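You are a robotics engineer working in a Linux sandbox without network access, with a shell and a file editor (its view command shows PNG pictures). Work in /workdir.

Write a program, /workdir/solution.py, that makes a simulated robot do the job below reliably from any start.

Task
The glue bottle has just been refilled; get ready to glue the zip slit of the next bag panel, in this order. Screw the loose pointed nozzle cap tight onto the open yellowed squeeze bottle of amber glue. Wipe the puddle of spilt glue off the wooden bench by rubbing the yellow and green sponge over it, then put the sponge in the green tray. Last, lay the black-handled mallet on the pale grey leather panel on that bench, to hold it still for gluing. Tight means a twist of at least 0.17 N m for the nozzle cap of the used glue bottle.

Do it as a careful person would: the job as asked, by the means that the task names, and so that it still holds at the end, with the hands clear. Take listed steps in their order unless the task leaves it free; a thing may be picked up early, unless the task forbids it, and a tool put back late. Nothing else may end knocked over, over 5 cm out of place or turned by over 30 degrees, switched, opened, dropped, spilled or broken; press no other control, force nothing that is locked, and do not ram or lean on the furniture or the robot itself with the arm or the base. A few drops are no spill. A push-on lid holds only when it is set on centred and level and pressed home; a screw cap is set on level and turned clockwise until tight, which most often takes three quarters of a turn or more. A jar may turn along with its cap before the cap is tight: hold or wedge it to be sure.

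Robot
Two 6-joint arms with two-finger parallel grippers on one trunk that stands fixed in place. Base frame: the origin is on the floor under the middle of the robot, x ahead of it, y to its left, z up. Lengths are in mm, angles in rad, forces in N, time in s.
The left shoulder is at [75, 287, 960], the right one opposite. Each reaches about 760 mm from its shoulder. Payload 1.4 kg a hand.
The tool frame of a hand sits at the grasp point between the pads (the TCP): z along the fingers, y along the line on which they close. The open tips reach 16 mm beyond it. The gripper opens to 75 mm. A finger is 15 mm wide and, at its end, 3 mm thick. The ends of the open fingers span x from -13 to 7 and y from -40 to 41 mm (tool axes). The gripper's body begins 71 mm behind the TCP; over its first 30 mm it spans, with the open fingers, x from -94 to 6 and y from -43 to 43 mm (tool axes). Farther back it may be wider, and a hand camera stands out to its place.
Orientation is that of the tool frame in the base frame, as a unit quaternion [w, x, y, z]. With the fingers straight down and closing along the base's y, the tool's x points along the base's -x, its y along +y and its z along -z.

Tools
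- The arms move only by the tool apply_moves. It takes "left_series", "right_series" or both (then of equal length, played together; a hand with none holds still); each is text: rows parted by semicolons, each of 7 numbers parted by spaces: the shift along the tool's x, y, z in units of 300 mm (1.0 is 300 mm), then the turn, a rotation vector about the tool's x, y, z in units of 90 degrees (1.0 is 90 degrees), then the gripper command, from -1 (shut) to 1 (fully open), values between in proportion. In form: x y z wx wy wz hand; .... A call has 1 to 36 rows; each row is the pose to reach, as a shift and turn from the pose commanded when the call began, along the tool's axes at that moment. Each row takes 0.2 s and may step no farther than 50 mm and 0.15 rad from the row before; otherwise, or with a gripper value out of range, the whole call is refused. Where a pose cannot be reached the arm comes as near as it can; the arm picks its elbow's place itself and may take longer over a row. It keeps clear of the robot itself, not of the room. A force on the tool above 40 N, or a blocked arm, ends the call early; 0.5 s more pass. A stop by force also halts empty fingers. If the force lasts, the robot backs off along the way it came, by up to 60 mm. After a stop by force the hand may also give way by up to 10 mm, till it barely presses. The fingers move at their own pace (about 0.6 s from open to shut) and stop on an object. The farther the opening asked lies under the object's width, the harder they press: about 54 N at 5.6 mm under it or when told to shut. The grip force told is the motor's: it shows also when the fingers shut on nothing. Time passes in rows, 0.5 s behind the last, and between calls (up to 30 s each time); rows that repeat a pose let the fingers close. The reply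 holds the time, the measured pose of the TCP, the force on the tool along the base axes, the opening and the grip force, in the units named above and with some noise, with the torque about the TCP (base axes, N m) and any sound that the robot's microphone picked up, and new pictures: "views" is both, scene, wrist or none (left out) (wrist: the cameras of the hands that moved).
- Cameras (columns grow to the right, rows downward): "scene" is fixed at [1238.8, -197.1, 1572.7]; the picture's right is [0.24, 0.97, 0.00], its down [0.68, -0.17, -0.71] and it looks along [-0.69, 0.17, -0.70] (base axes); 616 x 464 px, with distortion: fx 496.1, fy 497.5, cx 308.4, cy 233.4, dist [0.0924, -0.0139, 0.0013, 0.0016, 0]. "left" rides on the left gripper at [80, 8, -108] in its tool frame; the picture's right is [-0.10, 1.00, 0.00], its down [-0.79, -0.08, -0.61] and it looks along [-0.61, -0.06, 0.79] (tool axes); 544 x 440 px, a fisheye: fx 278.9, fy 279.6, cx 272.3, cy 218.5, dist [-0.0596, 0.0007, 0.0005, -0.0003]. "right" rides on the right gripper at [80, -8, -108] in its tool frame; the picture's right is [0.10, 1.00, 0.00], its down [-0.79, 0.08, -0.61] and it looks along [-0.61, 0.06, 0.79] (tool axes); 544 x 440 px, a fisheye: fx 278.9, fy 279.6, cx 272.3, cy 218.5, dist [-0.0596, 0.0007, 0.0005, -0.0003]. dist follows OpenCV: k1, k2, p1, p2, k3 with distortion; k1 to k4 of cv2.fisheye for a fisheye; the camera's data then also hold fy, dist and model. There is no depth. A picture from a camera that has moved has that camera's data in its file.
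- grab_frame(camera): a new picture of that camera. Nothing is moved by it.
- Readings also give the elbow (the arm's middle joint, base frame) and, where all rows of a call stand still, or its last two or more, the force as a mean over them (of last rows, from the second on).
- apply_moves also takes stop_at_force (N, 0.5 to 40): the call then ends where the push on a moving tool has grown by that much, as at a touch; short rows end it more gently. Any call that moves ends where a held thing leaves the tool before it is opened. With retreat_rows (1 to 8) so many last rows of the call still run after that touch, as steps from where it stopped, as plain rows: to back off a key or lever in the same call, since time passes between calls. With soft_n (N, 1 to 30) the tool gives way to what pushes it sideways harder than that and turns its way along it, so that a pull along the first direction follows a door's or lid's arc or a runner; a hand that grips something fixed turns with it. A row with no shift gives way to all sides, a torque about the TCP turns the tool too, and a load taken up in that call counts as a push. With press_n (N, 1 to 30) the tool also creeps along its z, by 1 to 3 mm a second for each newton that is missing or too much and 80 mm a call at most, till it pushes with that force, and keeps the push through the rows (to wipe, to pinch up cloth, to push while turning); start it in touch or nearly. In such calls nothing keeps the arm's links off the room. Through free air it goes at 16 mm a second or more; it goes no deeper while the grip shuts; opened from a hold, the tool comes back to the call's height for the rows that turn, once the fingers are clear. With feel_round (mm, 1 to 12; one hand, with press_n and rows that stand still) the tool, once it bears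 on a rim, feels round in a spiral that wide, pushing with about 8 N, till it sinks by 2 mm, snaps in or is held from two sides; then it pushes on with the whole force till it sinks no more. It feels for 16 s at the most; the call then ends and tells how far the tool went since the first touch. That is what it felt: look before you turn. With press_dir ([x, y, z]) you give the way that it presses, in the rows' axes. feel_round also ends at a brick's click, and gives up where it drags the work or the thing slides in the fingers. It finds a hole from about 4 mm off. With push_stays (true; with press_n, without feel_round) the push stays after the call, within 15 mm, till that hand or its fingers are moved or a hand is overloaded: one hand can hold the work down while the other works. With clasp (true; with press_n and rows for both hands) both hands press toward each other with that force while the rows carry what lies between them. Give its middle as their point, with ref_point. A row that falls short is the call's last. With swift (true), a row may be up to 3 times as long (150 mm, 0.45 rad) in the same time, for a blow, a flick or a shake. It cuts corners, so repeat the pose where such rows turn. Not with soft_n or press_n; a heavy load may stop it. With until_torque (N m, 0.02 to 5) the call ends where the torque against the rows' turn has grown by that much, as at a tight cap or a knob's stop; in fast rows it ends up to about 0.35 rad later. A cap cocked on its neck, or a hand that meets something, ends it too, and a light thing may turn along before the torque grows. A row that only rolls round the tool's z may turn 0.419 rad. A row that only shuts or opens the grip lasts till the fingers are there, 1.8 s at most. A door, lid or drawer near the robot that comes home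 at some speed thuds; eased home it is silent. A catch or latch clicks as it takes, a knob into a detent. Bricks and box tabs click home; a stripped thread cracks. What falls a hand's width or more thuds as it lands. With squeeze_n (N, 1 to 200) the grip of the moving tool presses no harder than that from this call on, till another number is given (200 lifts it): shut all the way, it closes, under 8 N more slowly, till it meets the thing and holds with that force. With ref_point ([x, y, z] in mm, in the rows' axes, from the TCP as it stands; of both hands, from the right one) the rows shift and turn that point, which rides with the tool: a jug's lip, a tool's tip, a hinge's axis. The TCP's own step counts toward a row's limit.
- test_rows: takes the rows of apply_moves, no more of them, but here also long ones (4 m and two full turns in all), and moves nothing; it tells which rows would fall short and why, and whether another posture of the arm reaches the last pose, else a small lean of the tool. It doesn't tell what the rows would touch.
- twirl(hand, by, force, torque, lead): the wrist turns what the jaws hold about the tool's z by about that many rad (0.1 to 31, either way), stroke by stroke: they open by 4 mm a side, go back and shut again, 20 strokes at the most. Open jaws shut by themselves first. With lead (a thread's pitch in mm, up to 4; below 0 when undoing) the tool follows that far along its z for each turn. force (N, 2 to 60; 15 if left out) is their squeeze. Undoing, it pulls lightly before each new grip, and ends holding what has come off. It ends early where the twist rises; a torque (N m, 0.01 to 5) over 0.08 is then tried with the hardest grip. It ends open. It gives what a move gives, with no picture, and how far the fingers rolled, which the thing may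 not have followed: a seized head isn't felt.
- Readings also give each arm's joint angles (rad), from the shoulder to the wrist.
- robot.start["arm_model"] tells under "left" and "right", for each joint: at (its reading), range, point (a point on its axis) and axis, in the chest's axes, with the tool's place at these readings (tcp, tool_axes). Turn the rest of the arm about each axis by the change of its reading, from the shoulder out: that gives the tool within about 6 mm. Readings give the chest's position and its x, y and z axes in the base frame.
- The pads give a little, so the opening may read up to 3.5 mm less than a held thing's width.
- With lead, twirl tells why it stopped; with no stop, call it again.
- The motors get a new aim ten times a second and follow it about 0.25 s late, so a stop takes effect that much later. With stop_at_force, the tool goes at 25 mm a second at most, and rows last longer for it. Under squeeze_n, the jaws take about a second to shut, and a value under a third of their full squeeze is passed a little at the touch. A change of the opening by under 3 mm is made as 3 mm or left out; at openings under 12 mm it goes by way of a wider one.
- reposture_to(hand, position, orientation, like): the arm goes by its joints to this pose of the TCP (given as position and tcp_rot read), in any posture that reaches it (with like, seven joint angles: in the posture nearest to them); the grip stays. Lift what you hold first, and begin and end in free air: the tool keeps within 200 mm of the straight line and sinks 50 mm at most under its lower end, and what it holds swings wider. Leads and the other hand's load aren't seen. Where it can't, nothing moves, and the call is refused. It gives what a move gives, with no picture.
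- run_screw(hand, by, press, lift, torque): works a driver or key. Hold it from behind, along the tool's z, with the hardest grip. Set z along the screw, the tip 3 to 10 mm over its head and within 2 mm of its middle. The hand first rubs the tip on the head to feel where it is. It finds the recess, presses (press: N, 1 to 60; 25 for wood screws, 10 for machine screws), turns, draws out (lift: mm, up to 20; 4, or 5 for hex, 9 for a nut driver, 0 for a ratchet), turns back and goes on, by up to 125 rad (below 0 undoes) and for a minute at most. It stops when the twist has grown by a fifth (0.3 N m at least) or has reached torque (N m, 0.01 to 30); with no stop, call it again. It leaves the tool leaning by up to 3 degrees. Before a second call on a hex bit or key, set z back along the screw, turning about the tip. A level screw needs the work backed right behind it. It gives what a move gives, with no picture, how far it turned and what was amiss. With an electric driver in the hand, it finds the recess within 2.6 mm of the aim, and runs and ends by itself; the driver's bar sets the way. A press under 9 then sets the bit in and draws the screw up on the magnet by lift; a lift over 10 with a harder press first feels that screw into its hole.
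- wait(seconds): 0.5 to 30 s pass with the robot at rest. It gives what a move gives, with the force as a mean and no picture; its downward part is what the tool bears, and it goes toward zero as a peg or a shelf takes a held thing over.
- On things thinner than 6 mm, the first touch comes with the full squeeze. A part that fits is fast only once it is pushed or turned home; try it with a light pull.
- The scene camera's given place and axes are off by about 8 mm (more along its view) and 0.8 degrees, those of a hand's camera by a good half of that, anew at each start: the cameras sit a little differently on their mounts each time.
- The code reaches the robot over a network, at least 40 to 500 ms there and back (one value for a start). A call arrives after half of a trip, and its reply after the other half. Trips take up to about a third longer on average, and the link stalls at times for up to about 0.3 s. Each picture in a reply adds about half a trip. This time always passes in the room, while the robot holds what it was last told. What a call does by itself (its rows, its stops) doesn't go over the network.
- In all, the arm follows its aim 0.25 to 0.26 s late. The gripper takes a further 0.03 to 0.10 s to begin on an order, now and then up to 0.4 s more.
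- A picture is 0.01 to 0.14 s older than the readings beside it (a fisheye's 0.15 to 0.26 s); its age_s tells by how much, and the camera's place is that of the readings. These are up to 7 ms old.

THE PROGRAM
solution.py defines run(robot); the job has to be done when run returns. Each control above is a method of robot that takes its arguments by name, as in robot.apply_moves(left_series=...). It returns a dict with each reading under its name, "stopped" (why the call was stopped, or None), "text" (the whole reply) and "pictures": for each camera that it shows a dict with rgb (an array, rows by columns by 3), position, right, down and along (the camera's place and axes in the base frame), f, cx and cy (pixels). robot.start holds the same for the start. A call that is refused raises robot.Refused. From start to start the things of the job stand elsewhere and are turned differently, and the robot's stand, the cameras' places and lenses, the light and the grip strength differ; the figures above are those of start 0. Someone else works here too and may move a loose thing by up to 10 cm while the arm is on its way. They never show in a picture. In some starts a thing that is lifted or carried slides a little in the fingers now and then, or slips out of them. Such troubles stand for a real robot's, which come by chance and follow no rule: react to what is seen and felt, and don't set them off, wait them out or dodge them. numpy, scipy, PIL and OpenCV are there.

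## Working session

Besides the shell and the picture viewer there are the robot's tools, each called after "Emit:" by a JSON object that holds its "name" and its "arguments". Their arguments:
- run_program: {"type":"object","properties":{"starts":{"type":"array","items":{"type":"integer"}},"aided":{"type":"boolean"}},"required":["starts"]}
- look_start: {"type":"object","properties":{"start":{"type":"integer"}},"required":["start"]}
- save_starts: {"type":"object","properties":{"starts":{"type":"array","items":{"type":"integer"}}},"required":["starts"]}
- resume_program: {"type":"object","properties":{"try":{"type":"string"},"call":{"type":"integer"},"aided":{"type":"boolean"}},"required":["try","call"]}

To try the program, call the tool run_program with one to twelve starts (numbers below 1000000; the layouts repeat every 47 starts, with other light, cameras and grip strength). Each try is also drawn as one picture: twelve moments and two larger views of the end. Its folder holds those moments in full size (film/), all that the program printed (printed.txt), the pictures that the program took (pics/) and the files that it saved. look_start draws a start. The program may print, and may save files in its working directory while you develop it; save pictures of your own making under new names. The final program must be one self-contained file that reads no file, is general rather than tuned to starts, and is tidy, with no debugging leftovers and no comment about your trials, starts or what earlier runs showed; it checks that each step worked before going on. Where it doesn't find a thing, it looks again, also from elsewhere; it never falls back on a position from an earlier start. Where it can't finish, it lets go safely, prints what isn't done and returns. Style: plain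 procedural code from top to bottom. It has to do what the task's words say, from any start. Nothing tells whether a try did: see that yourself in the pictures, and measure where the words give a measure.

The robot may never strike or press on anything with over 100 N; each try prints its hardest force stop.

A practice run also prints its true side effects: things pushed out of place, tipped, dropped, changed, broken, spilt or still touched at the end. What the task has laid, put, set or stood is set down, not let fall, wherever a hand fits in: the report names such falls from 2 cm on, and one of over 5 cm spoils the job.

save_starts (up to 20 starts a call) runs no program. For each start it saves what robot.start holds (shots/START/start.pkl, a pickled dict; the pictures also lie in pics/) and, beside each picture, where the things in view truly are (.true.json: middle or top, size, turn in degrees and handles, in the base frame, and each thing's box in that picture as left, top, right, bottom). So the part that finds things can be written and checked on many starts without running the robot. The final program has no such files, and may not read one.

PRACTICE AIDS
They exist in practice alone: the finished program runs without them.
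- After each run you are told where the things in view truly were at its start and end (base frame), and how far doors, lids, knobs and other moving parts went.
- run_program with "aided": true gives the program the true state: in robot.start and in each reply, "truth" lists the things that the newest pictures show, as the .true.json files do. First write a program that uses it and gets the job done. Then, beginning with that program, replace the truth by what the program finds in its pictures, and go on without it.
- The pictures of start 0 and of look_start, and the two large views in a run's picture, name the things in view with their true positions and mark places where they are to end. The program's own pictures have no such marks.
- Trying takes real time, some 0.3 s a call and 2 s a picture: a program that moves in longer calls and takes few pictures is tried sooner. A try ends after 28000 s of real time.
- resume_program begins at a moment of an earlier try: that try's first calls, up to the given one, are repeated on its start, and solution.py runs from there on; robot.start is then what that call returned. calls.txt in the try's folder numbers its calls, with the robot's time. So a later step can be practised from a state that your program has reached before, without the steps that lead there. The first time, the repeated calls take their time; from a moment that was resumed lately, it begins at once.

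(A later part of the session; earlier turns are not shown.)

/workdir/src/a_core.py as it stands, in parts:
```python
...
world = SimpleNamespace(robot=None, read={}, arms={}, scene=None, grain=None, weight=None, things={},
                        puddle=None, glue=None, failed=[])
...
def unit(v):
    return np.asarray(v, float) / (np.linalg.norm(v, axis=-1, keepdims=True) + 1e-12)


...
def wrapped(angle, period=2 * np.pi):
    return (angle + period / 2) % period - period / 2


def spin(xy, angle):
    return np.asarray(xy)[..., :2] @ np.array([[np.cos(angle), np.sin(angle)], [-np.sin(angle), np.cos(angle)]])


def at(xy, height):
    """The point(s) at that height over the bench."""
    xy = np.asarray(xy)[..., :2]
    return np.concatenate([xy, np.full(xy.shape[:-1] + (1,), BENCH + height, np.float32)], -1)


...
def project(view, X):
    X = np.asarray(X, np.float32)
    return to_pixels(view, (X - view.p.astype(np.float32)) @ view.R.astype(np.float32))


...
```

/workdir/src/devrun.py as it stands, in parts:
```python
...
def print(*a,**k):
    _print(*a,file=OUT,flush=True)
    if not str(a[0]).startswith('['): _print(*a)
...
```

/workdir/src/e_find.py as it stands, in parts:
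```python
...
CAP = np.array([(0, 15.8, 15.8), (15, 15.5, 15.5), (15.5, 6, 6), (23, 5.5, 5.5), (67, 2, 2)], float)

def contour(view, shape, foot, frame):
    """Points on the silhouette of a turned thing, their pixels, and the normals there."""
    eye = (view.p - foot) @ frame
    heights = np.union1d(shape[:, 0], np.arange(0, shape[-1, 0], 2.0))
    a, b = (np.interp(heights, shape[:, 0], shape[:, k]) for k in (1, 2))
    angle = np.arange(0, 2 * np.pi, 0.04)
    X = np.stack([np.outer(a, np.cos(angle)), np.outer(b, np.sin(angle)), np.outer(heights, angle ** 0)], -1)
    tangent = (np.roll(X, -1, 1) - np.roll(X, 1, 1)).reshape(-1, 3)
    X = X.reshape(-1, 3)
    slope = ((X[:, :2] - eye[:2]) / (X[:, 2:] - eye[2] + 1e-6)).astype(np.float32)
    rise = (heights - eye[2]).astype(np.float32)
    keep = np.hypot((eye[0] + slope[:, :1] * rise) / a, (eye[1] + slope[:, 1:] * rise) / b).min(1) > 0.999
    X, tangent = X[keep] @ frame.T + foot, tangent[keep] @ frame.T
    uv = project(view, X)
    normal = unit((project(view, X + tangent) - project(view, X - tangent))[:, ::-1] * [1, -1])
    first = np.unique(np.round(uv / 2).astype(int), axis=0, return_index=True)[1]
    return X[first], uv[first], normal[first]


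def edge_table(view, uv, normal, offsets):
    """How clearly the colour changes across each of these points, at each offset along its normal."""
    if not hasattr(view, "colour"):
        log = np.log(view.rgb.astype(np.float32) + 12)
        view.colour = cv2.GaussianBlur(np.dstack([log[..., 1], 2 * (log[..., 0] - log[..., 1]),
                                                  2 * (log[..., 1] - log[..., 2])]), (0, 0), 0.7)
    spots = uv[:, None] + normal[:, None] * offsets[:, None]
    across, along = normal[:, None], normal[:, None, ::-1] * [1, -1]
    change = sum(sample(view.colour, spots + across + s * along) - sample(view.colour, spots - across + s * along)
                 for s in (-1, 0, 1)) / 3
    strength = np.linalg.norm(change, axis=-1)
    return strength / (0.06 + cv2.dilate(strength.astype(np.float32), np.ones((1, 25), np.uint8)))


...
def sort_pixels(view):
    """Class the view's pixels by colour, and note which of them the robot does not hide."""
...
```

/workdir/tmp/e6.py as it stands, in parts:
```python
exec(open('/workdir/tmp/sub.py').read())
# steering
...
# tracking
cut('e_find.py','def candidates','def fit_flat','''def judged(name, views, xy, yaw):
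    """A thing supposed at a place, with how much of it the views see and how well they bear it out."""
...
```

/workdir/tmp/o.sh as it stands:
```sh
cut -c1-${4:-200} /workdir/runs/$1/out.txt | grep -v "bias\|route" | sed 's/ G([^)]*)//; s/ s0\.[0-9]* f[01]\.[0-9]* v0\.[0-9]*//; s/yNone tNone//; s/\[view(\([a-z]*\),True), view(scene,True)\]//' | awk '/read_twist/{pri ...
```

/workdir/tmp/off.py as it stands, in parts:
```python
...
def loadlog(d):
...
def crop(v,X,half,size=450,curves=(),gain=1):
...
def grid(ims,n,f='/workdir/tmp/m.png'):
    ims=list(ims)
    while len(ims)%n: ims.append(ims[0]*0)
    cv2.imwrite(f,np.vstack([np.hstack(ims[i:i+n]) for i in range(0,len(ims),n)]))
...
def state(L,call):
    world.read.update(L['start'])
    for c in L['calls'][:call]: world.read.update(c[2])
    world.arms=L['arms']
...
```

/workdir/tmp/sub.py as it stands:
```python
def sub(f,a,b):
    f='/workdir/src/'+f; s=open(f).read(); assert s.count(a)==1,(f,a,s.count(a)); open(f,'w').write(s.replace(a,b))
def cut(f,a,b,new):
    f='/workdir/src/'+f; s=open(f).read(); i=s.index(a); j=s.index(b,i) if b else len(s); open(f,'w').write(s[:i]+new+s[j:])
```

Emit:
{"name": "run_program", "arguments": {"starts": [188,194,198,210,215,217], "aided": true}}

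```text
start 188: the program ran to its end; ended at 518 s after 255 calls; force stops 0; side effects: none; picture: runs/028_start188/film.png
truly, at the start (base frame, mm): used glue bottle middle [550.0, -141.0, 819.0], turned 105.0 degrees; sponge middle [460.0, 117.0, 776.0]; tray for finished tags top [506.0, 354.0, 763.0], turned -68.0 degrees; two-faced mallet middle [715.0, -285.0, 772.0], turned -160.0 degrees; top panel of the left pile middle [700.0, 14.0, 763.0], its own corners [[661.0, 128.0, 764.0], [599.0, -53.0, 762.0], [724.0, -96.0, 763.0], [786.0, 86.0, 762.0]], 100% lying open; nozzle cap of the used glue bottle middle [490.0, -310.0, 793.0], turned -90.0 degrees; tray for finished tags middle [506.0, 354.0, 772.0], turned -68.0 degrees
truly, at the end (base frame, mm): used glue bottle middle [549.0, -146.0, 819.0], turned 98.0 degrees; sponge middle [506.0, 353.0, 780.0]; tray for finished tags top [506.0, 354.0, 763.0], turned -68.0 degrees; two-faced mallet middle [669.0, 52.0, 773.0], turned -173.0 degrees; top panel of the left pile middle [702.0, 15.0, 761.0], its own corners [[660.0, 128.0, 760.0], [602.0, -55.0, 761.0], [729.0, -94.0, 761.0], [786.0, 89.0, 761.0]], 100% lying open; tray for finished tags middle [506.0, 354.0, 772.0], turned -68.0 degrees; nozzle cap of the used glue bottle middle [549.0, -146.0, 898.0], turned 168.0 degrees; glue brush middle [535.0, -726.0, 765.0], turned -87.0 degrees; lid of the glue pot middle [560.0, -800.0, 818.0], turned -90.0 degrees; glue pot middle [560.0, -800.0, 791.0], turned -90.0 degrees
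Done: cap tight, spill wiped, sponge in the tray, mallet on the panel.

start 194: the program ran to its end; ended at 489 s after 269 calls; force stops 0; side effects: none; picture: runs/028_start194/film.png
truly, at the start (base frame, mm): used glue bottle middle [482.0, -109.0, 819.0], turned 61.0 degrees; sponge middle [468.0, 143.0, 776.0]; tray for finished tags top [552.0, 323.0, 763.0], turned 99.0 degrees; two-faced mallet middle [624.0, -309.0, 772.0], turned -26.0 degrees; top panel of the left pile middle [700.0, 14.0, 763.0], its own corners [[661.0, 128.0, 764.0], [599.0, -53.0, 762.0], [724.0, -96.0, 763.0], [786.0, 86.0, 762.0]], 100% lying open; nozzle cap of the used glue bottle middle [490.0, -310.0, 793.0], turned -90.0 degrees; tray for finished tags middle [552.0, 323.0, 772.0], turned 99.0 degrees
truly, at the end (base frame, mm): used glue bottle middle [486.0, -111.0, 819.0], turned 59.0 degrees; sponge middle [551.0, 323.0, 780.0]; tray for finished tags top [552.0, 323.0, 763.0], turned 99.0 degrees; two-faced mallet middle [691.0, 45.0, 773.0], turned 161.0 degrees; top panel of the left pile middle [705.0, 19.0, 761.0], its own corners [[667.0, 134.0, 761.0], [603.0, -47.0, 761.0], [728.0, -91.0, 761.0], [792.0, 90.0, 761.0]], 100% lying open; tray for finished tags middle [552.0, 323.0, 772.0], turned 99.0 degrees; nozzle cap of the used glue bottle middle [486.0, -111.0, 898.0], turned -148.0 degrees; glue brush middle [535.0, -726.0, 765.0], turned -87.0 degrees; lid of the glue pot middle [560.0, -800.0, 818.0], turned -90.0 degrees; glue pot middle [560.0, -800.0, 791.0], turned -90.0 degrees
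Done: cap tight, spill wiped, sponge in the tray, mallet on the panel.

start 198: the program ran to its end; ended at 509 s after 291 calls; force stops 0; side effects: none; picture: runs/028_start198/film.png
truly, at the start (base frame, mm): used glue bottle middle [549.0, -225.0, 819.0], turned -128.0 degrees; sponge middle [477.0, 214.0, 776.0]; tray for finished tags top [479.0, 400.0, 763.0], turned 84.0 degrees; two-faced mallet middle [828.0, -248.0, 772.0], turned 111.0 degrees; top panel of the left pile middle [700.0, 14.0, 763.0], its own corners [[661.0, 128.0, 764.0], [599.0, -53.0, 762.0], [724.0, -96.0, 763.0], [786.0, 86.0, 762.0]], 100% lying open; nozzle cap of the used glue bottle middle [490.0, -310.0, 793.0], turned -90.0 degrees; tray for finished tags middle [479.0, 400.0, 772.0], turned 84.0 degrees
truly, at the end (base frame, mm): used glue bottle middle [547.0, -225.0, 819.0], turned -127.0 degrees; sponge middle [475.0, 400.0, 780.0]; tray for finished tags top [479.0, 400.0, 763.0], turned 84.0 degrees; two-faced mallet middle [700.0, 34.0, 773.0], turned 159.0 degrees; top panel of the left pile middle [699.0, 16.0, 761.0], its own corners [[662.0, 132.0, 761.0], [596.0, -48.0, 761.0], [720.0, -94.0, 761.0], [786.0, 86.0, 761.0]], 100% lying open; tray for finished tags middle [479.0, 400.0, 772.0], turned 84.0 degrees; nozzle cap of the used glue bottle middle [547.0, -225.0, 898.0], turned -173.0 degrees; glue brush middle [535.0, -726.0, 765.0], turned -87.0 degrees; lid of the glue pot middle [560.0, -800.0, 818.0], turned -90.0 degrees; glue pot middle [560.0, -800.0, 791.0], turned -90.0 degrees
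Done: cap tight, spill wiped, sponge in the tray, mallet on the panel.

start 210: the program ran to its end; ended at 597 s after 326 calls; force stops 0; side effects: none; picture: runs/028_start210/film.png
truly, at the start (base frame, mm): used glue bottle middle [506.0, -132.0, 819.0], turned 3.0 degrees; sponge middle [404.0, 117.0, 776.0]; tray for finished tags top [459.0, 365.0, 763.0], turned 69.0 degrees; two-faced mallet middle [660.0, -305.0, 772.0], turned -53.0 degrees; top panel of the left pile middle [650.0, 14.0, 763.0], its own corners [[611.0, 128.0, 764.0], [549.0, -53.0, 762.0], [674.0, -96.0, 763.0], [736.0, 86.0, 762.0]], 100% lying open; nozzle cap of the used glue bottle middle [440.0, -310.0, 793.0], turned -90.0 degrees; tray for finished tags middle [459.0, 365.0, 772.0], turned 69.0 degrees
truly, at the end (base frame, mm): used glue bottle middle [503.0, -133.0, 819.0], turned -4.0 degrees; sponge middle [458.0, 366.0, 780.0]; tray for finished tags top [459.0, 365.0, 763.0], turned 69.0 degrees; two-faced mallet middle [618.0, -17.0, 773.0], turned -18.0 degrees; top panel of the left pile middle [651.0, 15.0, 761.0], its own corners [[612.0, 130.0, 762.0], [550.0, -52.0, 761.0], [676.0, -95.0, 761.0], [737.0, 87.0, 761.0]], 100% lying open; tray for finished tags middle [459.0, 365.0, 772.0], turned 69.0 degrees; nozzle cap of the used glue bottle middle [503.0, -133.0, 898.0], turned 175.0 degrees; glue brush middle [485.0, -726.0, 765.0], turned -87.0 degrees; lid of the glue pot middle [510.0, -800.0, 818.0], turned -90.0 degrees; pencil middle [730.0, 410.0, 764.0], turned -80.0 degrees; glue pot middle [510.0, -800.0, 791.0], turned -90.0 degrees; nozzle cap of the new glue bottle middle [650.0, -800.0, 898.0], turned -70.0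 degrees
the cap does not sit fully down on the bottle; trying again
Done: cap tight, spill wiped, sponge in the tray, mallet on the panel.

start 215: the program ran to its end; ended at 461 s after 257 calls; force stops 0; side effects: sponge was laid on the spill, not wiped over it; picture: runs/028_start215/film.png
truly, at the start (base frame, mm): used glue bottle middle [577.0, -216.0, 819.0], turned 18.0 degrees; sponge middle [514.0, 205.0, 776.0]; tray for finished tags top [518.0, 371.0, 763.0], turned -90.0 degrees; two-faced mallet middle [649.0, -524.0, 772.0], turned 0.0 degrees; top panel of the left pile middle [700.0, 14.0, 763.0], its own corners [[661.0, 128.0, 764.0], [599.0, -53.0, 762.0], [724.0, -96.0, 763.0], [786.0, 86.0, 762.0]], 100% lying open; nozzle cap of the used glue bottle middle [490.0, -310.0, 793.0], turned -90.0 degrees; glue brush middle [535.0, -726.0, 765.0], turned -87.0 degrees
truly, at the end (base frame, mm): used glue bottle middle [573.0, -220.0, 819.0], turned 17.0 degrees; sponge middle [514.0, 205.0, 776.0]; tray for finished tags top [518.0, 371.0, 763.0], turned -90.0 degrees; two-faced mallet middle [649.0, -524.0, 772.0], turned 0.0 degrees; top panel of the left pile middle [700.0, 14.0, 763.0], its own corners [[661.0, 128.0, 764.0], [599.0, -53.0, 762.0], [724.0, -96.0, 763.0], [786.0, 86.0, 762.0]], 100% lying open; tray for finished tags middle [518.0, 371.0, 772.0], turned -90.0 degrees; nozzle cap of the used glue bottle middle [573.0, -220.0, 898.0], turned 155.0 degrees; glue brush middle [535.0, -726.0, 765.0], turned -87.0 degrees; lid of the glue pot middle [560.0, -800.0, 818.0], turned -90.0 degrees; glue pot middle [560.0, -800.0, 791.0], turned -90.0 degrees
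the cap is not on the bottle; trying again
the cap has not been found; trying again
the cap has not been found; trying again
the cap has not been found; trying again
the cap has not been found; giving up
Stopped because the cap has not been found. Not done: screwing the cap tight, wiping up the glue, putting the sponge in the tray, laying the mallet on the panel.

start 217: the program ran to its end; ended at 493 s after 256 calls; force stops 0; side effects: none; picture: runs/028_start217/film.png
truly, at the start (base frame, mm): used glue bottle middle [516.0, -208.0, 819.0], turned 128.0 degrees; sponge middle [465.0, 173.0, 776.0]; tray for finished tags top [509.0, 460.0, 763.0], turned -143.0 degrees; two-faced mallet middle [821.0, -299.0, 772.0], turned 84.0 degrees; top panel of the left pile middle [650.0, 64.0, 763.0], its own corners [[611.0, 178.0, 764.0], [549.0, -3.0, 762.0], [674.0, -46.0, 763.0], [736.0, 136.0, 762.0]], 100% lying open; nozzle cap of the used glue bottle middle [440.0, -260.0, 793.0], turned -90.0 degrees; glue brush middle [485.0, -676.0, 765.0], turned -87.0 degrees; lid of the glue pot middle [510.0, -750.0, 818.0], turned -90.0 degrees; glue pot middle [510.0, -750.0, 791.0], turned -90.0 degrees
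truly, at the end (base frame, mm): used glue bottle middle [517.0, -209.0, 819.0], turned 127.0 degrees; sponge middle [505.0, 457.0, 780.0]; tray for finished tags top [509.0, 460.0, 763.0], turned -143.0 degrees; two-faced mallet middle [643.0, 86.0, 773.0], turned 153.0 degrees; top panel of the left pile middle [650.0, 63.0, 761.0], its own corners [[610.0, 178.0, 762.0], [548.0, -3.0, 761.0], [673.0, -46.0, 761.0], [736.0, 135.0, 761.0]], 100% lying open; tray for finished tags middle [509.0, 460.0, 772.0], turned -143.0 degrees; nozzle cap of the used glue bottle middle [517.0, -209.0, 898.0], turned -125.0 degrees; glue brush middle [485.0, -676.0, 765.0], turned -87.0 degrees; lid of the glue pot middle [510.0, -750.0, 818.0], turned -90.0 degrees; glue pot middle [510.0, -750.0, 791.0], turned -90.0 degrees; nozzle cap of the new glue bottle middle [650.0, -750.0, 898.0], turned -70.0 degrees; pencil middle [730.0, 460.0, 764.0], turned -80.0 degrees; crepe rubber block middle [690.0, -670.0, 769.0], turned -70.0 degrees; new glue bottle middle [650.0, -750.0, 819.0], turned -70.0 degrees; blunt bone folder middle [770.0, -529.0, 763.0], turned -78.0 degrees; steel star stamp middle [480.0, -819.0, 767.0], turned -90.0 degrees
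truly, parts that move: drying fan speed dial turns from 0 (shut) to 120 (open) degrees: 0 at the start, 0 to 0 on the way, 0 at the end
Done: cap tight, spill wiped, sponge in the tray, mallet on the panel.
```

```bash
cd /workdir; sh tmp/o.sh 028_start215 7 42 210; echo; sh tmp/o.sh 028_start210 15 48 210; grep -h "cap_on_bottle" runs/02[78]*/out.txt | awk '{printf "%s %s %s| ", $1,$6,$9} NR%4==0{print ""}' | tr -d '[]'
```

```text
arr1909 5.5s
[16] check_on cap  -> 0.59 cap=0.84/0.74 bot=0.45/0.80 tra!0.58 pan=0.87 spo=0.78 mal=0.57 | cap:0.84/0.74 tra:0.72/1.00 now P([ 496.4 -304.7] 0 b0) true [4
[18] lower right P([ 496.4 -304.7] 0 b0) [55, 42] -> 42.90 tcp[ 481.8 -304.4   62.4] op46.1 F[-0.4, -0.3, 1.6] [490, -310, 793] y-90.0 t0 
[20] check_on cap  -> 0.19 cap=0.84/0.72 bot=0.45/0.73 tra!0.58 pan=0.87 spo=0.79 mal=0.56 | cap:0.84/0.72 tra:0.72/1.00 now P([ 496.6 -304.7] 0 b0) true [4
[26] lower right P([ 496.6 -304.7] 0 b0) [30, 20, 10, 0] -> -0.23 tcp[ 489.3 -305.3   19.2] op46.1 F[-0.7, 1.0, 1.9] [490, -310, 793] y-90.0 t0 
[27] shut_on right -> None tcp[ 489.2 -305.6   18.4] op30.4 F[-2.8, -0.4, 1.3] [490, -310, 793] y-90.0 t0 
[28] cap_in_hand  -> [ 1.   0.1 19.7] [490, -310, 793] y-90.0 t0 
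[31] check_hold right -> None tcp[ 575.3 -223.4  161.9] op30.4 F[-5.7, -0.4, -1.1][573, -225, 936] y-30.0 t0 
[33] check_on bottle  -> 0.39 bot=0.38/0.70 tra=0.60 pan=0.86 spo=0.68 mal=0.66 | bot:0.40/0.70 now P([ 581.9 -210.1] 0 b0) true [577, -216, 819] y18.0 t0 
[35] lower right P([ 581.9 -210.1] 60 b106) [30, 26] -> 23.81 tcp[ 576.3 -219.1  148.3] op30.4 F[-1.4, -0.7, 0.4] [575, -219, 922] y-30.0 t0 
[36] cap_in_hand  -> [ 0.4  0.2 20. ] [575, -219, 922] y-30.0 t0 
[43] lower right P([ 582. -210.] 60 b106) [22, 18, 15, 2] -> 5.14 tcp[ 578.6 -216.5  129.6] op30.4 F[8.2, -0.6, 2.8] [577, -215, 904] y-29.0 t0 
[43] find_neck  -> 5.14  
[47] let_go right P([ 582. -210.] 0 b106) -> None tcp[ 576.4 -205.7  128.8] op46.4 F[-5.0, -1.3, -2.0] 
[50] cap_on_bottle  -> [ 581.8 -209.2  869.8] [577, -216, 903] y-127.0 t0 
[52] best_hold  ->  
[55] check_on bottle  -> 0.93 bot=0.37/0.73 tra!0.25 pan=0.88 spo=0.79 mal=0.58 | bot:0.37/0.73 tra:- now P([ 582.  -210.1] 0 b0) true [577, -216, 819] y18.0
[58] lower left P([ 582.  -210.1] 0 b0) [55, 42] -> 44.17 tcp[ 573.2 -175.1  127.3] op75.1 F[-6.7, 5.5, 1.1] [577, -216, 819] y18.0 t0 
[60] cap_on_bottle  -> [ 582.5 -212.1  871.8] [577, -216, 903] y-127.0 t0 
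[66] lower left P([ 582.5 -212.1] 0 b0) [30, 20, 12, 0] -> 0.84 tcp[ 579.2 -197.4   84. ] op75.1 F[-8.0, 6.1, 1.8] [577, -216, 819] y18.0 t0 
[67] hold_bottle left right -> None tcp[ 578.9 -198.2   84. ] op64.4 F[-0.6, 1.9, 1.5][577, -216, 819] y18.0 t0 2.9s
[71] cap_on_bottle  -> [ 581.  -212.1  871.8] [577, -216, 903] y-127.0 t0 
[76] lower right P([ 581.  -212.1] 70 b106) [24, 14, 6, 0, 0] -> -1.08 tcp[ 579.1 -221.2  124.2] op46.4 F[2.9, -1.7, 1.4] [577, -216, 903] y-127.0 t0 
0.01 0.09 0.05 0.04 0.08 0.12 0.09 0.08 0.08 0.05 0.05 0.02 0.10 0.07 0.09 0.11 0.10 0.07 0.07 0.05 0.03 0.09 0.10 0.06 0.09 0.07 0.08 0.12 0.06 0.05 0.05 0.08 0.11 0.05 0.10 0.27 0.31 0.34 [175] cap_on_bottle  -> None [573, -220, 898] y155.0 t0 
the cap is not on the bottle; trying again
[194] take_stock  -> None bottleP([ 578.6 -213.3] 0 b0) true [573, -220, 819] y17.0 t0
 trayP([513.  375.8] 1 b0) true [518, 371, 772] y-90.0 t0
 panelP([694.9  24.2] 72 b0) true [700, 14, 763] 
 spongeP([514.6 211.6] 114 b0) true [514, 205, 776] 
 malletP([ 658.8 -517.7] 272 b0) true [649, -524, 772] y0.0 t2
arr1909 6.4s
the cap has not been found; trying again
[213] take_stock  -> None bottleP([ 578.5 -213.4] 0 b0) true [573, -220, 819] y17.0 t0
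 trayP([512.9 375.9] 1 b0) true [518, 371, 772] y-90.0 t0
 panelP([695.   24.3] 72 b0) true [700, 14, 763] 
 spongeP([514.6 211.4] 114 b0) true [514, 205, 776] 

[33] check_on bottle  -> 0.38 bot=0.32/0.69 tra=0.67 pan=0.91 spo=0.83 mal=0.69 | bot:0.38/0.69 now P([ 509.8 -119.5] 0 b0) true [506, -132, 819] y3.0 t0 1.
[35] lower right P([ 509.8 -119.5] 92 b106) [30, 26] -> 27.20 tcp[ 512.2 -124.5  151.6] op30.4 F[4.0, 1.1, 0.3] [508, -130, 926] y2.0 t1 
[36] cap_in_hand  -> [-1.1  0.2 19.2] [508, -130, 926] y2.0 t1 
[43] lower right P([ 510.2 -119.6] 92 b106) [22, 18, 15, 2] -> 11.37 tcp[ 511.9 -123.3  135.7] op30.4 F[-3.0, -1.4, 6.0] [508, -131, 912] y2.0 t1 
[51] lower right P([ 510.3 -121.6] 92 b106) [22, 18, 15, 2] -> 4.57 tcp[ 511.  -126.7  128.9] op30.4 F[3.9, 2.5, 2.8] [506, -133, 904] y2.0 t0 
[51] find_neck  -> 4.57  
[55] let_go right P([ 510.3 -121.6] 0 b106) -> None tcp[ 506.1 -116.3  131.6] op46.4 F[-3.4, -0.9, -1.2] 
[58] cap_on_bottle  -> [ 507.5 -122.3  868.8] [503, -134, 902] y-136.0 t0 
[61] best_hold  ->  
[64] check_on bottle  -> 0.64 bot=0.41/0.73 tra=0.69 pan=0.91 spo=0.78 mal=0.58 | bot:0.41/0.74 now P([ 506.9 -122.5] 0 b0) true [503, -134, 819] y2.0 t0 1.7
[67] lower left P([ 506.9 -122.5] 0 b0) [55, 42] -> 42.67 tcp[ 477.1 -103.2  125.8] op75.0 F[0.3, -1.5, -0.1] [503, -134, 819] y2.0 t0 
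[69] cap_on_bottle  -> [ 507.6 -119.5  872. ] [503, -134, 902] y-136.0 t0 
[75] lower left P([ 507.6 -119.5] 0 b0) [30, 20, 12, 0] -> -0.22 tcp[ 495.6 -112.    82.9] op75.0 F[0.0, 1.7, 1.9] [503, -134, 819] y2.0 t
[76] hold_bottle left right -> None tcp[ 495.7 -111.7   82.9] op59.6 F[0.8, -0.7, 1.5][504, -133, 819] y2.0 t0 2.5s
[80] cap_on_bottle  -> [ 507.1 -120.2  870. ] [504, -133, 902] y-136.0 t0 
[85] lower right P([ 507.1 -120.2] 42 b106) [24, 14, 6, 0, 0] -> -0.54 tcp[ 503.  -124.6  124.7] op46.4 F[-0.7, -0.3, -2.2] [504, -133, 902] y-136.0 t0 
0.09 0.01 0.02 0.04 0.07 0.11 0.08 0.11 0.07 0.09 0.07 0.08 0.06 0.05 0.08 0.07 0.13 0.09 0.05 0.09 0.08 0.02 0.09 0.08 0.08 0.06 0.06 0.17 0.26 0.32 0.36 [162] cap_on_bottle  -> [ 501.1 -120.8  870.5] [504, -133, 898] y-173.0 t0 
the cap does not sit fully down on the bottle; trying again
[184] take_stock  -> None bottleP([ 507.5 -121. ] 0 b0) true [504, -133, 819] y1.0 t0
 trayP([447.6 377.3] 70 b0) true [459, 365, 772] y69.0 t0
 panelP([642.2  32.8] 73 b0) true [650, 14, 763] 
 spongeP([401.  127.4] 15 b0) true [404, 117, 776] 
 malletP([ 665.9 -290.4] 218 b0) true [660, -305, 772] y-53.0 t2
 capP([ 507.5 -121. ] 0 b106) true [504, -133, 898] y-173.0 t0
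arr1887 5.2s
[186] best_hold  ->  
[189] check_on bottle  -> 0.61 bot=0.40/0.70 tra=0.69 pan=0.92 spo=0.79 mal=0.56 | bot:0.40/0.72 now P([ 507.8 -121.5] 0 b0) true [504, -133, 819] y1.0 t0 
[192] lower left P([ 507.8 -121.5] 0 b0) [55, 42] -> 41.01 tcp[482.1 -95.9 124.1] op75.0 F[-3.6, 3.0, 2.4] [504, -133, 819] y1.0 t0 
[194] cap_on_bottle  -> [ 508.1 -119.8  866.2] [504, -133, 898] y-173.0 t0 
[200] lower left P([ 508.1 -119.8] 0 b0) [30, 20, 12, 0] -> 1.00 tcp[ 497.8 -109.2   84.1] op75.0 F[0.0, -0.4, -1.4] [504, -133, 819] y1.0
[201] hold_bottle left right -> None tcp[ 497.8 -109.3   84.2] op59.6 F[-0.4, -0.3, -0.6][504, -133, 819] y1.0 t0 2.4s
[205] cap_on_bottle  -> [ 506.3 -121.5  867.8] [504, -133, 898] y-173.0 t0 
[210] lower right P([ 506.3 -121.5] 32 b106) [24, 14, 6, 0, 0] -> -3.26 tcp[ 500.1 -124.   122. ] op46.4 F[-1.2, -0.6, 0.9] [504, -133, 898] y-173.0 t0 
0.06 -0.01 0.01 -0.04 0.57 [226] cap_on_bottle  -> [ 505.1 -121.5  868. ] [503, -133, 898] y175.0 t0 
50 -135.1 -139,| 60 -142.7 -139,| 71 -136.7 -140,| 159 -141.2 -142,| 
50 -230.8 -231,| 61 -230.9 -231,| 72 -231.9 -232,| 154 -234.7 -235,| 
50 -101.7 -116,| 60 -100.8 454,| 72 -100.3 -115,| 141 -103.6 -118,| 
50 -116.3 -109,| 60 -116.8 -109,| 71 -116.3 482,| 147 -115.8 -108,| 
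58 -225.9 -225,| 68 -226.4 545,| 79 -226.2 -225,| 154 -228.4 -227,| 
50 -119.7 -130,| 60 -119.1 -130,| 71 -119.8 -130,| 153 -121.6 -132,| 
50 -136.6 -141,| 60 -139.9 -141,| 71 -137.7 -141,| 159 -142.4 -146,| 
50 -114.9 -111,| 60 -114.9 -111,| 71 -112.9 -109,| 148 -114.7 -111,| 
50 -224.6 -225,| 60 -224.1 -225,| 71 -222.9 -225,| 149 -224.6 -225,| 
58 -122.3 -134,| 69 -119.5 503,| 80 -120.2 504,| 162 -120.8 -133,| 
194 -119.8 -133,| 205 -121.5 -133,| 226 -121.5 503,| 50 -209.2 -216,| 
60 -212.1 -216,| 71 -212.1 -216,| 175 -220, t0| 50 -206.2 -207,| 
60 -205.7 -207,| 71 -204.7 -208,| 139 -206.4 -209,| 
```

```bash
cd /workdir && for s in 188 194 198 210 217; do echo == $s; sh tmp/o.sh 028_start$s 1 1000 400| awk '/sponge_in_tray/{f=1} f' | grep -v "usable\|\[55, 42\]\|check_on mallet" | sed 's/check_on panel.*now/panel/' | cut -c1-190; done
```

```text
== 188
[223] sponge_in_tray  -> True  
[237] lower right P([ 724.4 -279.4] 109 b0) [30, 20, 10, 0] -> 1.30 tcp[ 724.2 -392.6   25.7] op46.3 F[6.1, -2.0, 0.3] [715, -285, 772] y-160.0 t2 
[238] shut_on right -> None tcp[ 724.6 -393.4   25.5] op29.9 F[-4.1, -0.5, 1.4] [715, -284, 772] y-160.0 t2 
[239] check_hold right -> None tcp[ 686.4 -399.1   96.3] op29.9 F[7.7, -0.9, -4.0][678, -287, 840] y-160.0 t2 
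[240] check_hold right -> None tcp[610.7 -51.9 104.4] op29.9 F[-3.0, -1.9, -2.7][628, 56, 847] y-173.0 t3 
[242] panel P([699.6  21.1] 71 b0) true [700, 14, 763]  
[248] lower right P([677.8  57.4] 95 b3) [50, 35, 20, 1] -> 2.86 tcp[650.3 -52.6  30.4] op29.9 F[-4.4, -1.4, -1.3] [670, 53, 777] y-173.0 t1 
[250] let_go right P([675.8  56.7] 96 b3) -> None tcp[649.3 -53.7  23.4] op46.8 F[-15.1, -7.9, 3.0] 
[255] lay_mallet  -> None overhang -17 P([675.8  56.7] 96 b3)P([699.6  21.1] 71 b0)[669, 52, 773] y-173.0 t2[702, 15, 761]  9.3s
Done: cap tight, spill wiped, sponge in the tray, mallet on the panel.
[255] cpu 42 pictures 46 time 517.9
== 194
[214] sponge_in_tray  -> True  
[214] best_slide  -> [G(mallet p[58. -0. 20.] z[-0.62  0.   -0.79] c2.5), [P([ 633.8 -316.9] 242 b0), P([ 633.8 -316.9] 222 b0), P([ 633.8 -316.9] 202 b0), P([ 553.8 -316.9] 142 b0)]]  4.3s
[228] lower right P([ 633.8 -316.9] 242 b0) [30, 20, 10, 0] -> 0.22 tcp[ 605.1 -367.8   20.1] op43.1 F[-6.1, 1.6, 0.8] [624, -309, 772] y-26.0 t2 
[229] shut_on right -> None tcp[ 606.8 -368.2   18.1] op24.1 F[-5.8, 1.3, -0.9] [623, -309, 772] y-27.0 t2 
[232] let_go right P([ 555.4 -312.1] 142 b0) -> None tcp[ 504.8 -284.2   17.2] op44.3 F[-1.3, 0.7, 1.5] 
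[250] lower right P([ 547.2 -308.5] 144 b0) [30, 20, 10, 0] -> -2.21 tcp[ 614.8 -398.5   16.9] op54.1 F[1.3, -0.5, 1.7] [539, -304, 772] y-125.0 t2 
[251] shut_on right -> None tcp[ 616.3 -399.1   17.1] op30.4 F[3.8, -2.0, 1.5] [538, -302, 772] y-125.0 t2 
[252] check_hold right -> None tcp[ 595.6 -433.1   87.1] op30.4 F[0.6, -0.4, -5.4][518, -335, 837] y-125.0 t3 
[254] check_hold right -> None tcp[594.8 -50.5  99.1] op30.4 F[-2.4, -0.9, -2.2][646, 50, 851] y163.0 t3 
[256] panel P([704.4  10.6] 70 b0) true [700, 14, 763]  2.3s
[262] lower right P([701.7  32.8] 70 b3) [50, 35, 20, 1] -> 3.91 tcp[634.2 -58.6  23.5] op30.4 F[3.0, 0.6, -1.1] [689, 40, 778] y162.0 t2 
[264] let_go right P([699.4  31.2] 70 b3) -> None tcp[634.6 -62.8  17.8] op54.3 F[2.9, 1.1, 3.3] 
[269] lay_mallet  -> None overhang -10 P([699.4  31.2] 70 b3)P([709.7  14.4] 70 b0)[691, 45, 773] y161.0 t2[705, 19, 761]  27.1s
Done: cap tight, spill wiped, sponge in the tray, mallet on the panel.
[269] cpu 57 pictures 52 time 488.8
== 198
[217] sponge_in_tray  -> True  
[217] best_slide  -> [G(mallet p[-99.  22.  40.] z[ 0.72  0.   -0.69] c4.5), [P([ 810.3 -247.9] 18 b0), P([ 770.3 -287.9] 18 b0)]]  
[231] lower right P([ 810.3 -247.9] 18 b0) [30, 20, 10, 0] -> 5.11 tcp[ 714.7 -256.4   45.3] op0.0 F[-5.4, 0.0, 4.1] [828, -248, 772] y111.0 t2 
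[232] shut_on right -> None tcp[ 714.7 -256.3   45.3] op0.0 F[-5.5, 0.4, 2.4] [828, -248, 772] y111.0 t2 
[235] let_go right P([ 767.  -291.6] 18 b0) -> None tcp[ 672.2 -299.2   38.5] op0.0 F[2.6, -0.7, -2.4] 
[238] best_slide  -> [G(mallet p[-100.   22.   39.] z[ 0.79  0.   -0.62] c4.7), [P([ 830.5 -243.7] 23 b0), P([ 790.5 -243.7] 23 b0)]]  
[252] lower right P([ 830.5 -243.7] 23 b0) [30, 20, 10, 0] -> -2.95 tcp[ 729.5 -262.6   36.4] op0.0 F[-2.8, 0.1, 0.3] [827, -248, 772] y111.0 t2 
[253] shut_on right -> None tcp[ 729.6 -262.2   36.7] op0.0 F[4.5, 0.0, -0.8] [827, -248, 772] y111.0 t2 
[256] let_go right P([ 792.7 -244. ] 22 b0) -> None tcp[ 690.  -261.5   36.9] op0.0 F[6.3, -0.4, 0.3] 
[273] lower right P([ 792.7 -244. ] 22 b0) [30, 20, 10, 0] -> -0.80 tcp[ 723.8 -270.8   22.3] op37.0 F[8.5, 0.6, -0.7] [792, -246, 772] y112.0 t2 
[274] shut_on right -> None tcp[ 722.  -271.6   20.9] op13.5 F[-1.7, 0.2, -0.5] [792, -246, 772] y112.0 t2 
[275] check_hold right -> None tcp[ 679.7 -277.3   79.8] op13.2 F[7.5, 1.4, -4.6][748, -250, 820] y112.0 t6 
[276] check_hold right -> None tcp[638.6 -67.5  91.5] op13.0 F[-5.6, -1.9, -3.2][667, -2, 827] y160.0 t6 
[278] panel P([692.9  16.8] 71 b0) true [700, 14, 763]  
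[284] lower right P([690.  39.] 71 b3) [50, 35, 20, 1] -> 9.26 tcp[669.5 -31.3  33.1] op13.0 F[8.2, 1.7, 0.6] [699, 37, 774] y160.0 t6 
[286] let_go right P([696.8  40.4] 71 b3) -> None tcp[664.2 -32.   21.4] op37.0 F[-3.3, -2.9, 4.3] 
[291] lay_mallet  -> None overhang -22 P([700.8  41.2] 68 b3)P([692.9  16.8] 71 b0)[700, 34, 773] y159.0 t2[699, 16, 761]  24.7s
Done: cap tight, spill wiped, sponge in the tray, mallet on the panel.
[291] cpu 57 pictures 58 time 508.9
== 210
[294] sponge_in_tray  -> True  
[308] lower right P([ 665.9 -290.4] 218 b0) [30, 20, 10, 0] -> -0.00 tcp[ 683.1 -273.8   23.6] op37.2 F[2.0, -0.2, 1.5] [660, -305, 772] y-53.0 t2 
[309] shut_on right -> None tcp[ 683.5 -274.4   23.3] op13.0 F[-2.3, 0.8, 1.1] [659, -305, 772] y-53.0 t2 
[310] check_hold right -> None tcp[ 649.2 -287.4   94. ] op13.0 F[7.3, 0.1, -4.3][625, -315, 842] y-53.0 t1 
[311] check_hold right -> None tcp[605.6 -11.4 106.2] op13.0 F[-8.2, -3.6, -3.0][599, -48, 855] y-19.0 t1 
[313] panel P([642.2  32.8] 73 b0) true [650, 14, 763]  
[319] lower right P([620.6  -2.4] 253 b3) [50, 35, 20, 1] -> 3.24 tcp[626.7  20.8  29.4] op13.0 F[-6.3, -3.6, -2.3] [619, -16, 778] y-18.0 t1 
[321] let_go right P([618.7  -3.3] -108 b3) -> None tcp[624.2  19.7  24.6] op37.0 F[-3.0, -0.8, -0.1] 
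[326] lay_mallet  -> None overhang -16 P([618.7  -3.3] -108 b3)P([642.2  32.8] 73 b0)[618, -17, 773] y-18.0 t2[651, 15, 761]  9.3s
Done: cap tight, spill wiped, sponge in the tray, mallet on the panel.
[326] cpu 58 pictures 61 time 597.1
== 217
[203] sponge_in_tray  -> True  
[203] best_slide  -> [G(mallet p[-100.  -26.   39.] z[ 0.71  0.33 -0.62] c5.6), [P([ 825.5 -294.5] 354 b0), P([ 785.5 -334.5] 354 b0)]]  
[217] lower right P([ 825.5 -294.5] 354 b0) [30, 20, 10, 0] -> 0.93 tcp[ 724.9 -310.6   40.3] op0.0 F[8.0, -0.3, -1.4] [821, -299, 772] y84.0 t2 
[218] shut_on right -> None tcp[ 724.8 -310.6   40.1] op0.0 F[5.6, 0.3, -1.2] [821, -299, 772] y84.0 t2 
[221] let_go right P([ 787.  -335.5] -6 b0) -> None tcp[ 685.4 -350.3   40.9] op0.0 F[5.2, 1.1, -1.5] 
[238] lower right P([ 792.6 -328.2] -6 b0) [30, 20, 10, 0] -> 0.85 tcp[ 724.9 -321.9   20. ] op44.0 F[3.3, 0.5, 0.1] [786, -331, 772] y84.0 t2 
[239] shut_on right -> None tcp[ 724.8 -322.1   19.6] op13.4 F[-4.1, -0.2, 2.1] [786, -330, 772] y84.0 t2 
[240] check_hold right -> None tcp[ 687.7 -318.6   89.5] op13.4 F[8.6, 0.1, -3.8][747, -329, 839] y84.0 t3 
[241] check_hold right -> None tcp[599.5  -2.8 105.6] op13.4 F[1.2, 0.9, -1.7][627, 51, 856] y152.0 t2 
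[243] panel P([645.8  70.4] 71 b0) true [650, 64, 763]  2.7s
[249] lower right P([645.4  91.5] 63 b3) [50, 35, 20, 1] -> 0.15 tcp[615.9  29.2  22.7] op13.4 F[9.3, 5.2, -4.1] [643, 86, 774] y153.0 t1 
[251] let_go right P([644.1  91.3] 63 b3) -> None tcp[614.   30.2  20.8] op44.4 F[-0.4, -0.1, 0.3] 
[256] lay_mallet  -> None overhang -9 P([644.1  91.3] 63 b3)P([645.8  70.4] 71 b0)[643, 86, 773] y153.0 t2[650, 63, 761]  16.0s
Done: cap tight, spill wiped, sponge in the tray, mallet on the panel.
[256] cpu 47 pictures 52 time 492.7
```

```bash
cd /workdir && cat > tmp/t63.py <<'E'
exec(open('/workdir/tmp/off.py').read())
ims=[]
for run,c,xy in (('028_start215',174,(578.6,-213.3)),('028_start210',161,(507.5,-121)),('028_start210',79,(507.1,-120.2))):
    L=loadlog(run); state(L,c)
    for k in (c,c+1):
        v=L['by'][k]; print(v.name,v.located,v.p,getattr(v,'support',0))
        X=contour(v,CAP,at(xy,106),np.eye(3))[0]
        ims.append(crop(v,at(xy,125),110 if v.name!='scene' else 45,curves=[X]))
grid([ims[i] for i in (0,2,4,1,3,5)],3)
E
python tmp/t63.py
```

```text
right True [ 463.58 -283.02  960.81] 371
scene True [1047.28 -532.99 1709.57] 0
right True [ 401.93 -119.82  987.08] 374
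scene True [1247.45  227.74 1564.4 ] 0
right True [ 429.64 -195.39  997.41] 305
scene True [1247.45  227.74 1564.4 ] 0
```

View /workdir/tmp/m.png

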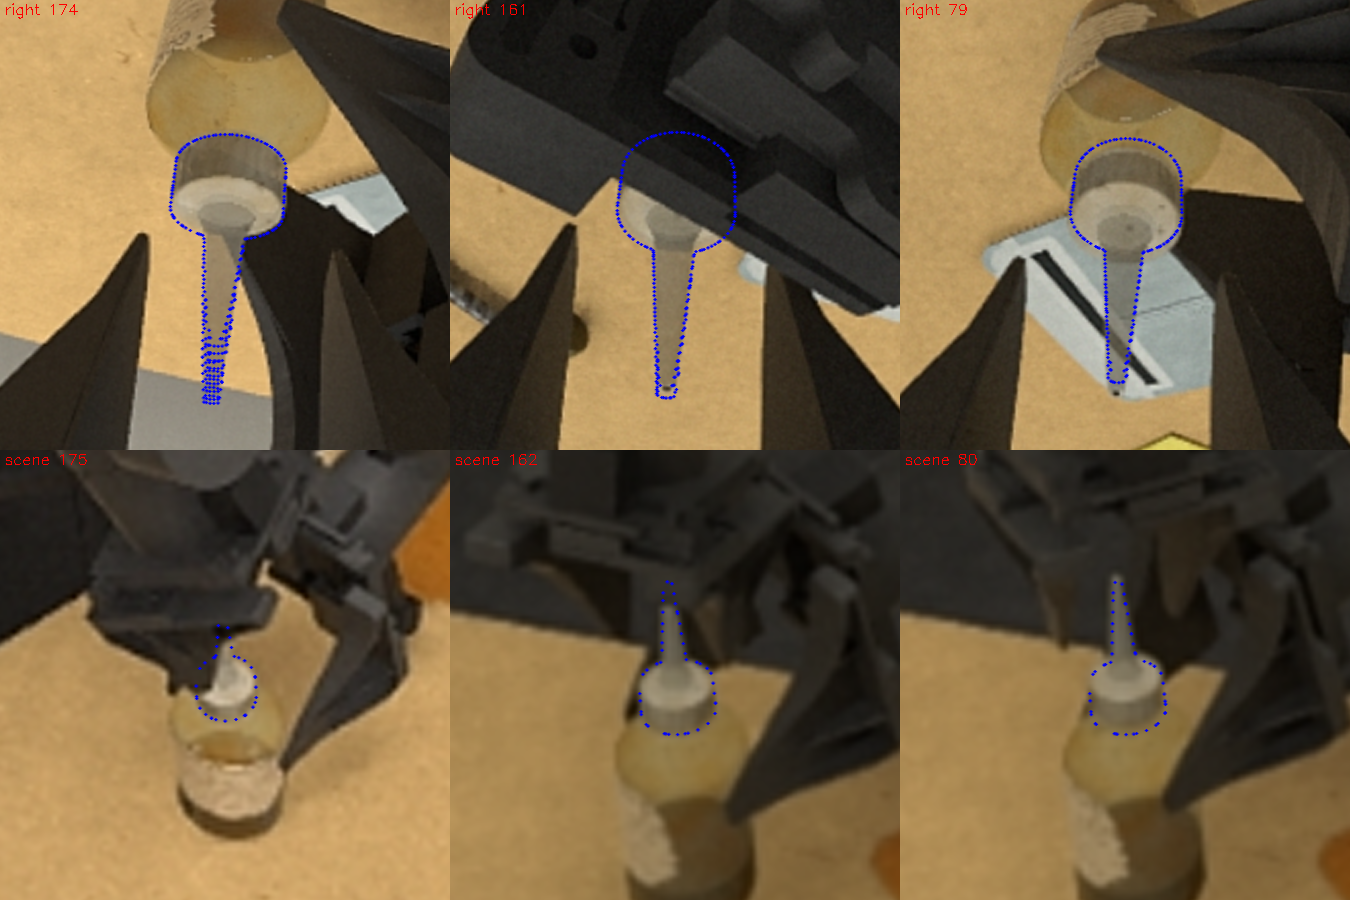

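```bash
cd /workdir && python - <<'E'
exec(open('/workdir/tmp/sub.py').read())
cut('e_find.py','def contour','def edge_table','''def contour(view, shape, foot, frame):
    """Points on the silhouette of a turned thing, their pixels, and the normals there."""
    def radii(heights):
        return (np.interp(heights, shape[:, 0], shape[:, k], 1e-3, 1e-3) for k in (1, 2))

    heights, angle = np.union1d(shape[:, 0], np.arange(0, shape[-1, 0], 2.0)), np.arange(0, 2 * np.pi, 0.04)
    a, b = radii(heights)
    X = np.stack([np.outer(a, np.cos(angle)), np.outer(b, np.sin(angle)), np.outer(heights, angle ** 0)], -1)
    X, tangent = X.reshape(-1, 3), (np.roll(X, -1, 1) - np.roll(X, 1, 1)).reshape(-1, 3)
    for steps in (np.array([0.7, 2]), np.arange(3, 130, 2.0)):
        on_ray = X[:, None] + unit(X - (view.p - foot) @ frame)[:, None] * np.r_[steps, -steps][:, None]
        a, b = radii(on_ray[..., 2])
        keep = np.hypot(on_ray[..., 0] / a, on_ray[..., 1] / b).min(1) > 0.999
        X, tangent = X[keep], tangent[keep]
    X, tangent = X @ frame.T + foot, tangent @ frame.T
    uv = project(view, X)
    normal = unit((project(view, X + tangent) - project(view, X - tangent))[:, ::-1] * [1, -1])
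    first = np.unique(np.round(uv / 2).astype(int), axis=0, return_index=True)[1]
    return X[first], uv[first], normal[first]


''')
E
cat >> tmp/off.py <<'E'
NM=dict(bottle='used',cap='nozz',sponge='spon',tray='tray',panel='top pan',mallet='two')
def true_at(L,call,n):
    for r in [c[2] for c in L['calls'][:call][::-1]]+[L['start']]:
        for t in r.get('truth',[]):
            if t['name'].startswith(NM[n]) and 'centre' in t: return t
def to_map(L):
    P={}
    for c,n,vs,mid,half,r in L['looks']:
        if c==12 and r and n in ('bottle','cap','sponge','tray') and true_at(L,0 if n!='tray' else 12,n): P[n]=(complex(*true_at(L,12,n)['centre'][:2]),complex(*r['xy']))
    a,b=np.array(list(P.values())).T; k=((b-b.mean())@np.conj(a-a.mean()))/(abs(a-a.mean())**2).sum()
    f=lambda xy:(lambda z:np.array([z.real,z.imag]))(k*(complex(*xy[:2])-a.mean())+b.mean())
    return f,np.angle(k),abs(k)
def ready(L,calls):
    world.arms=L['arms']; return [sort_pixels(L['by'][c] if c else L['scene']) for c in calls]
E
cat > tmp/t64.py <<'E'
exec(open('/workdir/tmp/off.py').read())
import time
ims=[]
for run in sys.argv[1:]:
    L=loadlog(run); f,rot,sc=to_map(L); s=run[9:]+' (%.1f %.3f %s)'%(np.degrees(rot),sc,(f([700,-200])-[700,-200]).round())
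    for c,n,vs,mid,half,r in L['looks']:
        if n=='mallet' and r and (c==12 or (len(vs)==2 and c>200 and L['by'][vs[0]].name=='right')):
            t=true_at(L,c,'mallet'); yaw=np.radians(t['yaw']-90)+rot
            s+=' | %d: %.0f %.0f %.0f'%(c,*spin(r['xy']-f(t['centre']),-yaw),np.degrees(wrapped(r['yaw']-yaw)))
    print(s[:330])
E
python tmp/t64.py $(ls runs | grep "^02[78]")
```

```text
141 (0.6 0.999 [9. 5.]) | 12: -2 3 1
143 (0.5 1.006 [5. 1.]) | 12: -3 3 -1 | 223: -5 -0 -0 | 227: -31 1 -1 | 251: 8 0 -1
146 (2.5 1.003 [ 7. 25.]) | 12: -3 2 -3 | 204: -2 -1 -2 | 208: -1 -2 -2 | 221: -1 -1 -2 | 225: 11 -0 -2 | 229: 5 -0 -3 | 253: 1 0 -1
147 (-0.7 1.004 [ 10. -11.]) | 12: 2 1 -1 | 215: 4 1 -0 | 219: 4 1 -1 | 232: -1 -3 2 | 236: -1 0 1 | 240: 1 -0 1 | 265: 7 -0 -0
151 (-0.1 0.996 [-2. -1.]) | 12: -6 4 -2 | 224: -4 -1 0 | 228: 7 -3 3 | 233: 4 -0 1 | 237: 7 -1 2 | 250: -24 1 -0 | 254: -4 0 0 | 258: -28 1 -1 | 282: -7 2 -1
163 (1.4 1.004 [ 7. 15.]) | 12: 3 0 -1 | 222: 3 1 -0 | 226: -14 1 -0 | 239: -15 0 1 | 243: -15 1 -0 | 247: -15 1 1 | 273: -15 -0 1 | 277: -15 0 1 | 290: -15 -2 3 | 294: 3 3 -1 | 298: -15 -1 3 | 311: -16 -0 1 | 315: -15 0 1 | 319: -16 -0 2 | 332: 3 2 -1 | 336: 3 2 -2 | 340: -16 -2 3 | 353: -15 -0 1 | 357: -15 0 1 | 361: -16 0 1 |
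188 (0.6 0.999 [9. 6.]) | 12: -3 3 1 | 227: -0 0 -1 | 231: -1 1 -2 | 255: -1 -0 -2
194 (-0.4 1.003 [ 9. -6.]) | 12: 2 2 -2 | 218: 11 2 -1 | 222: 13 2 -1 | 235: 4 2 -0 | 240: 0 -0 -1 | 244: 1 -12 4 | 269: -0 -0 -1
198 (0.2 0.999 [0. 1.]) | 12: -17 5 -3 | 221: 3 0 0 | 225: 3 0 1 | 238: 4 1 1 | 242: 1 0 1 | 246: 4 -1 2 | 259: 3 1 1 | 263: -2 0 1 | 267: 1 -1 2 | 291: 6 1 -1
210 (1.7 1.003 [ 6. 18.]) | 12: 3 -0 -0 | 298: -11 -0 0 | 302: -13 -1 0 | 326: -2 2 -0
215 (0.8 1.000 [5. 8.]) | 12: 1 1 1
217 (0.3 1.002 [4. 4.]) | 12: -0 0 -0 | 207: 2 -1 -0 | 211: 3 -1 -0 | 224: 2 -1 -0 | 228: -1 -1 -0 | 232: 2 -1 -0 | 256: 1 1 -1
```

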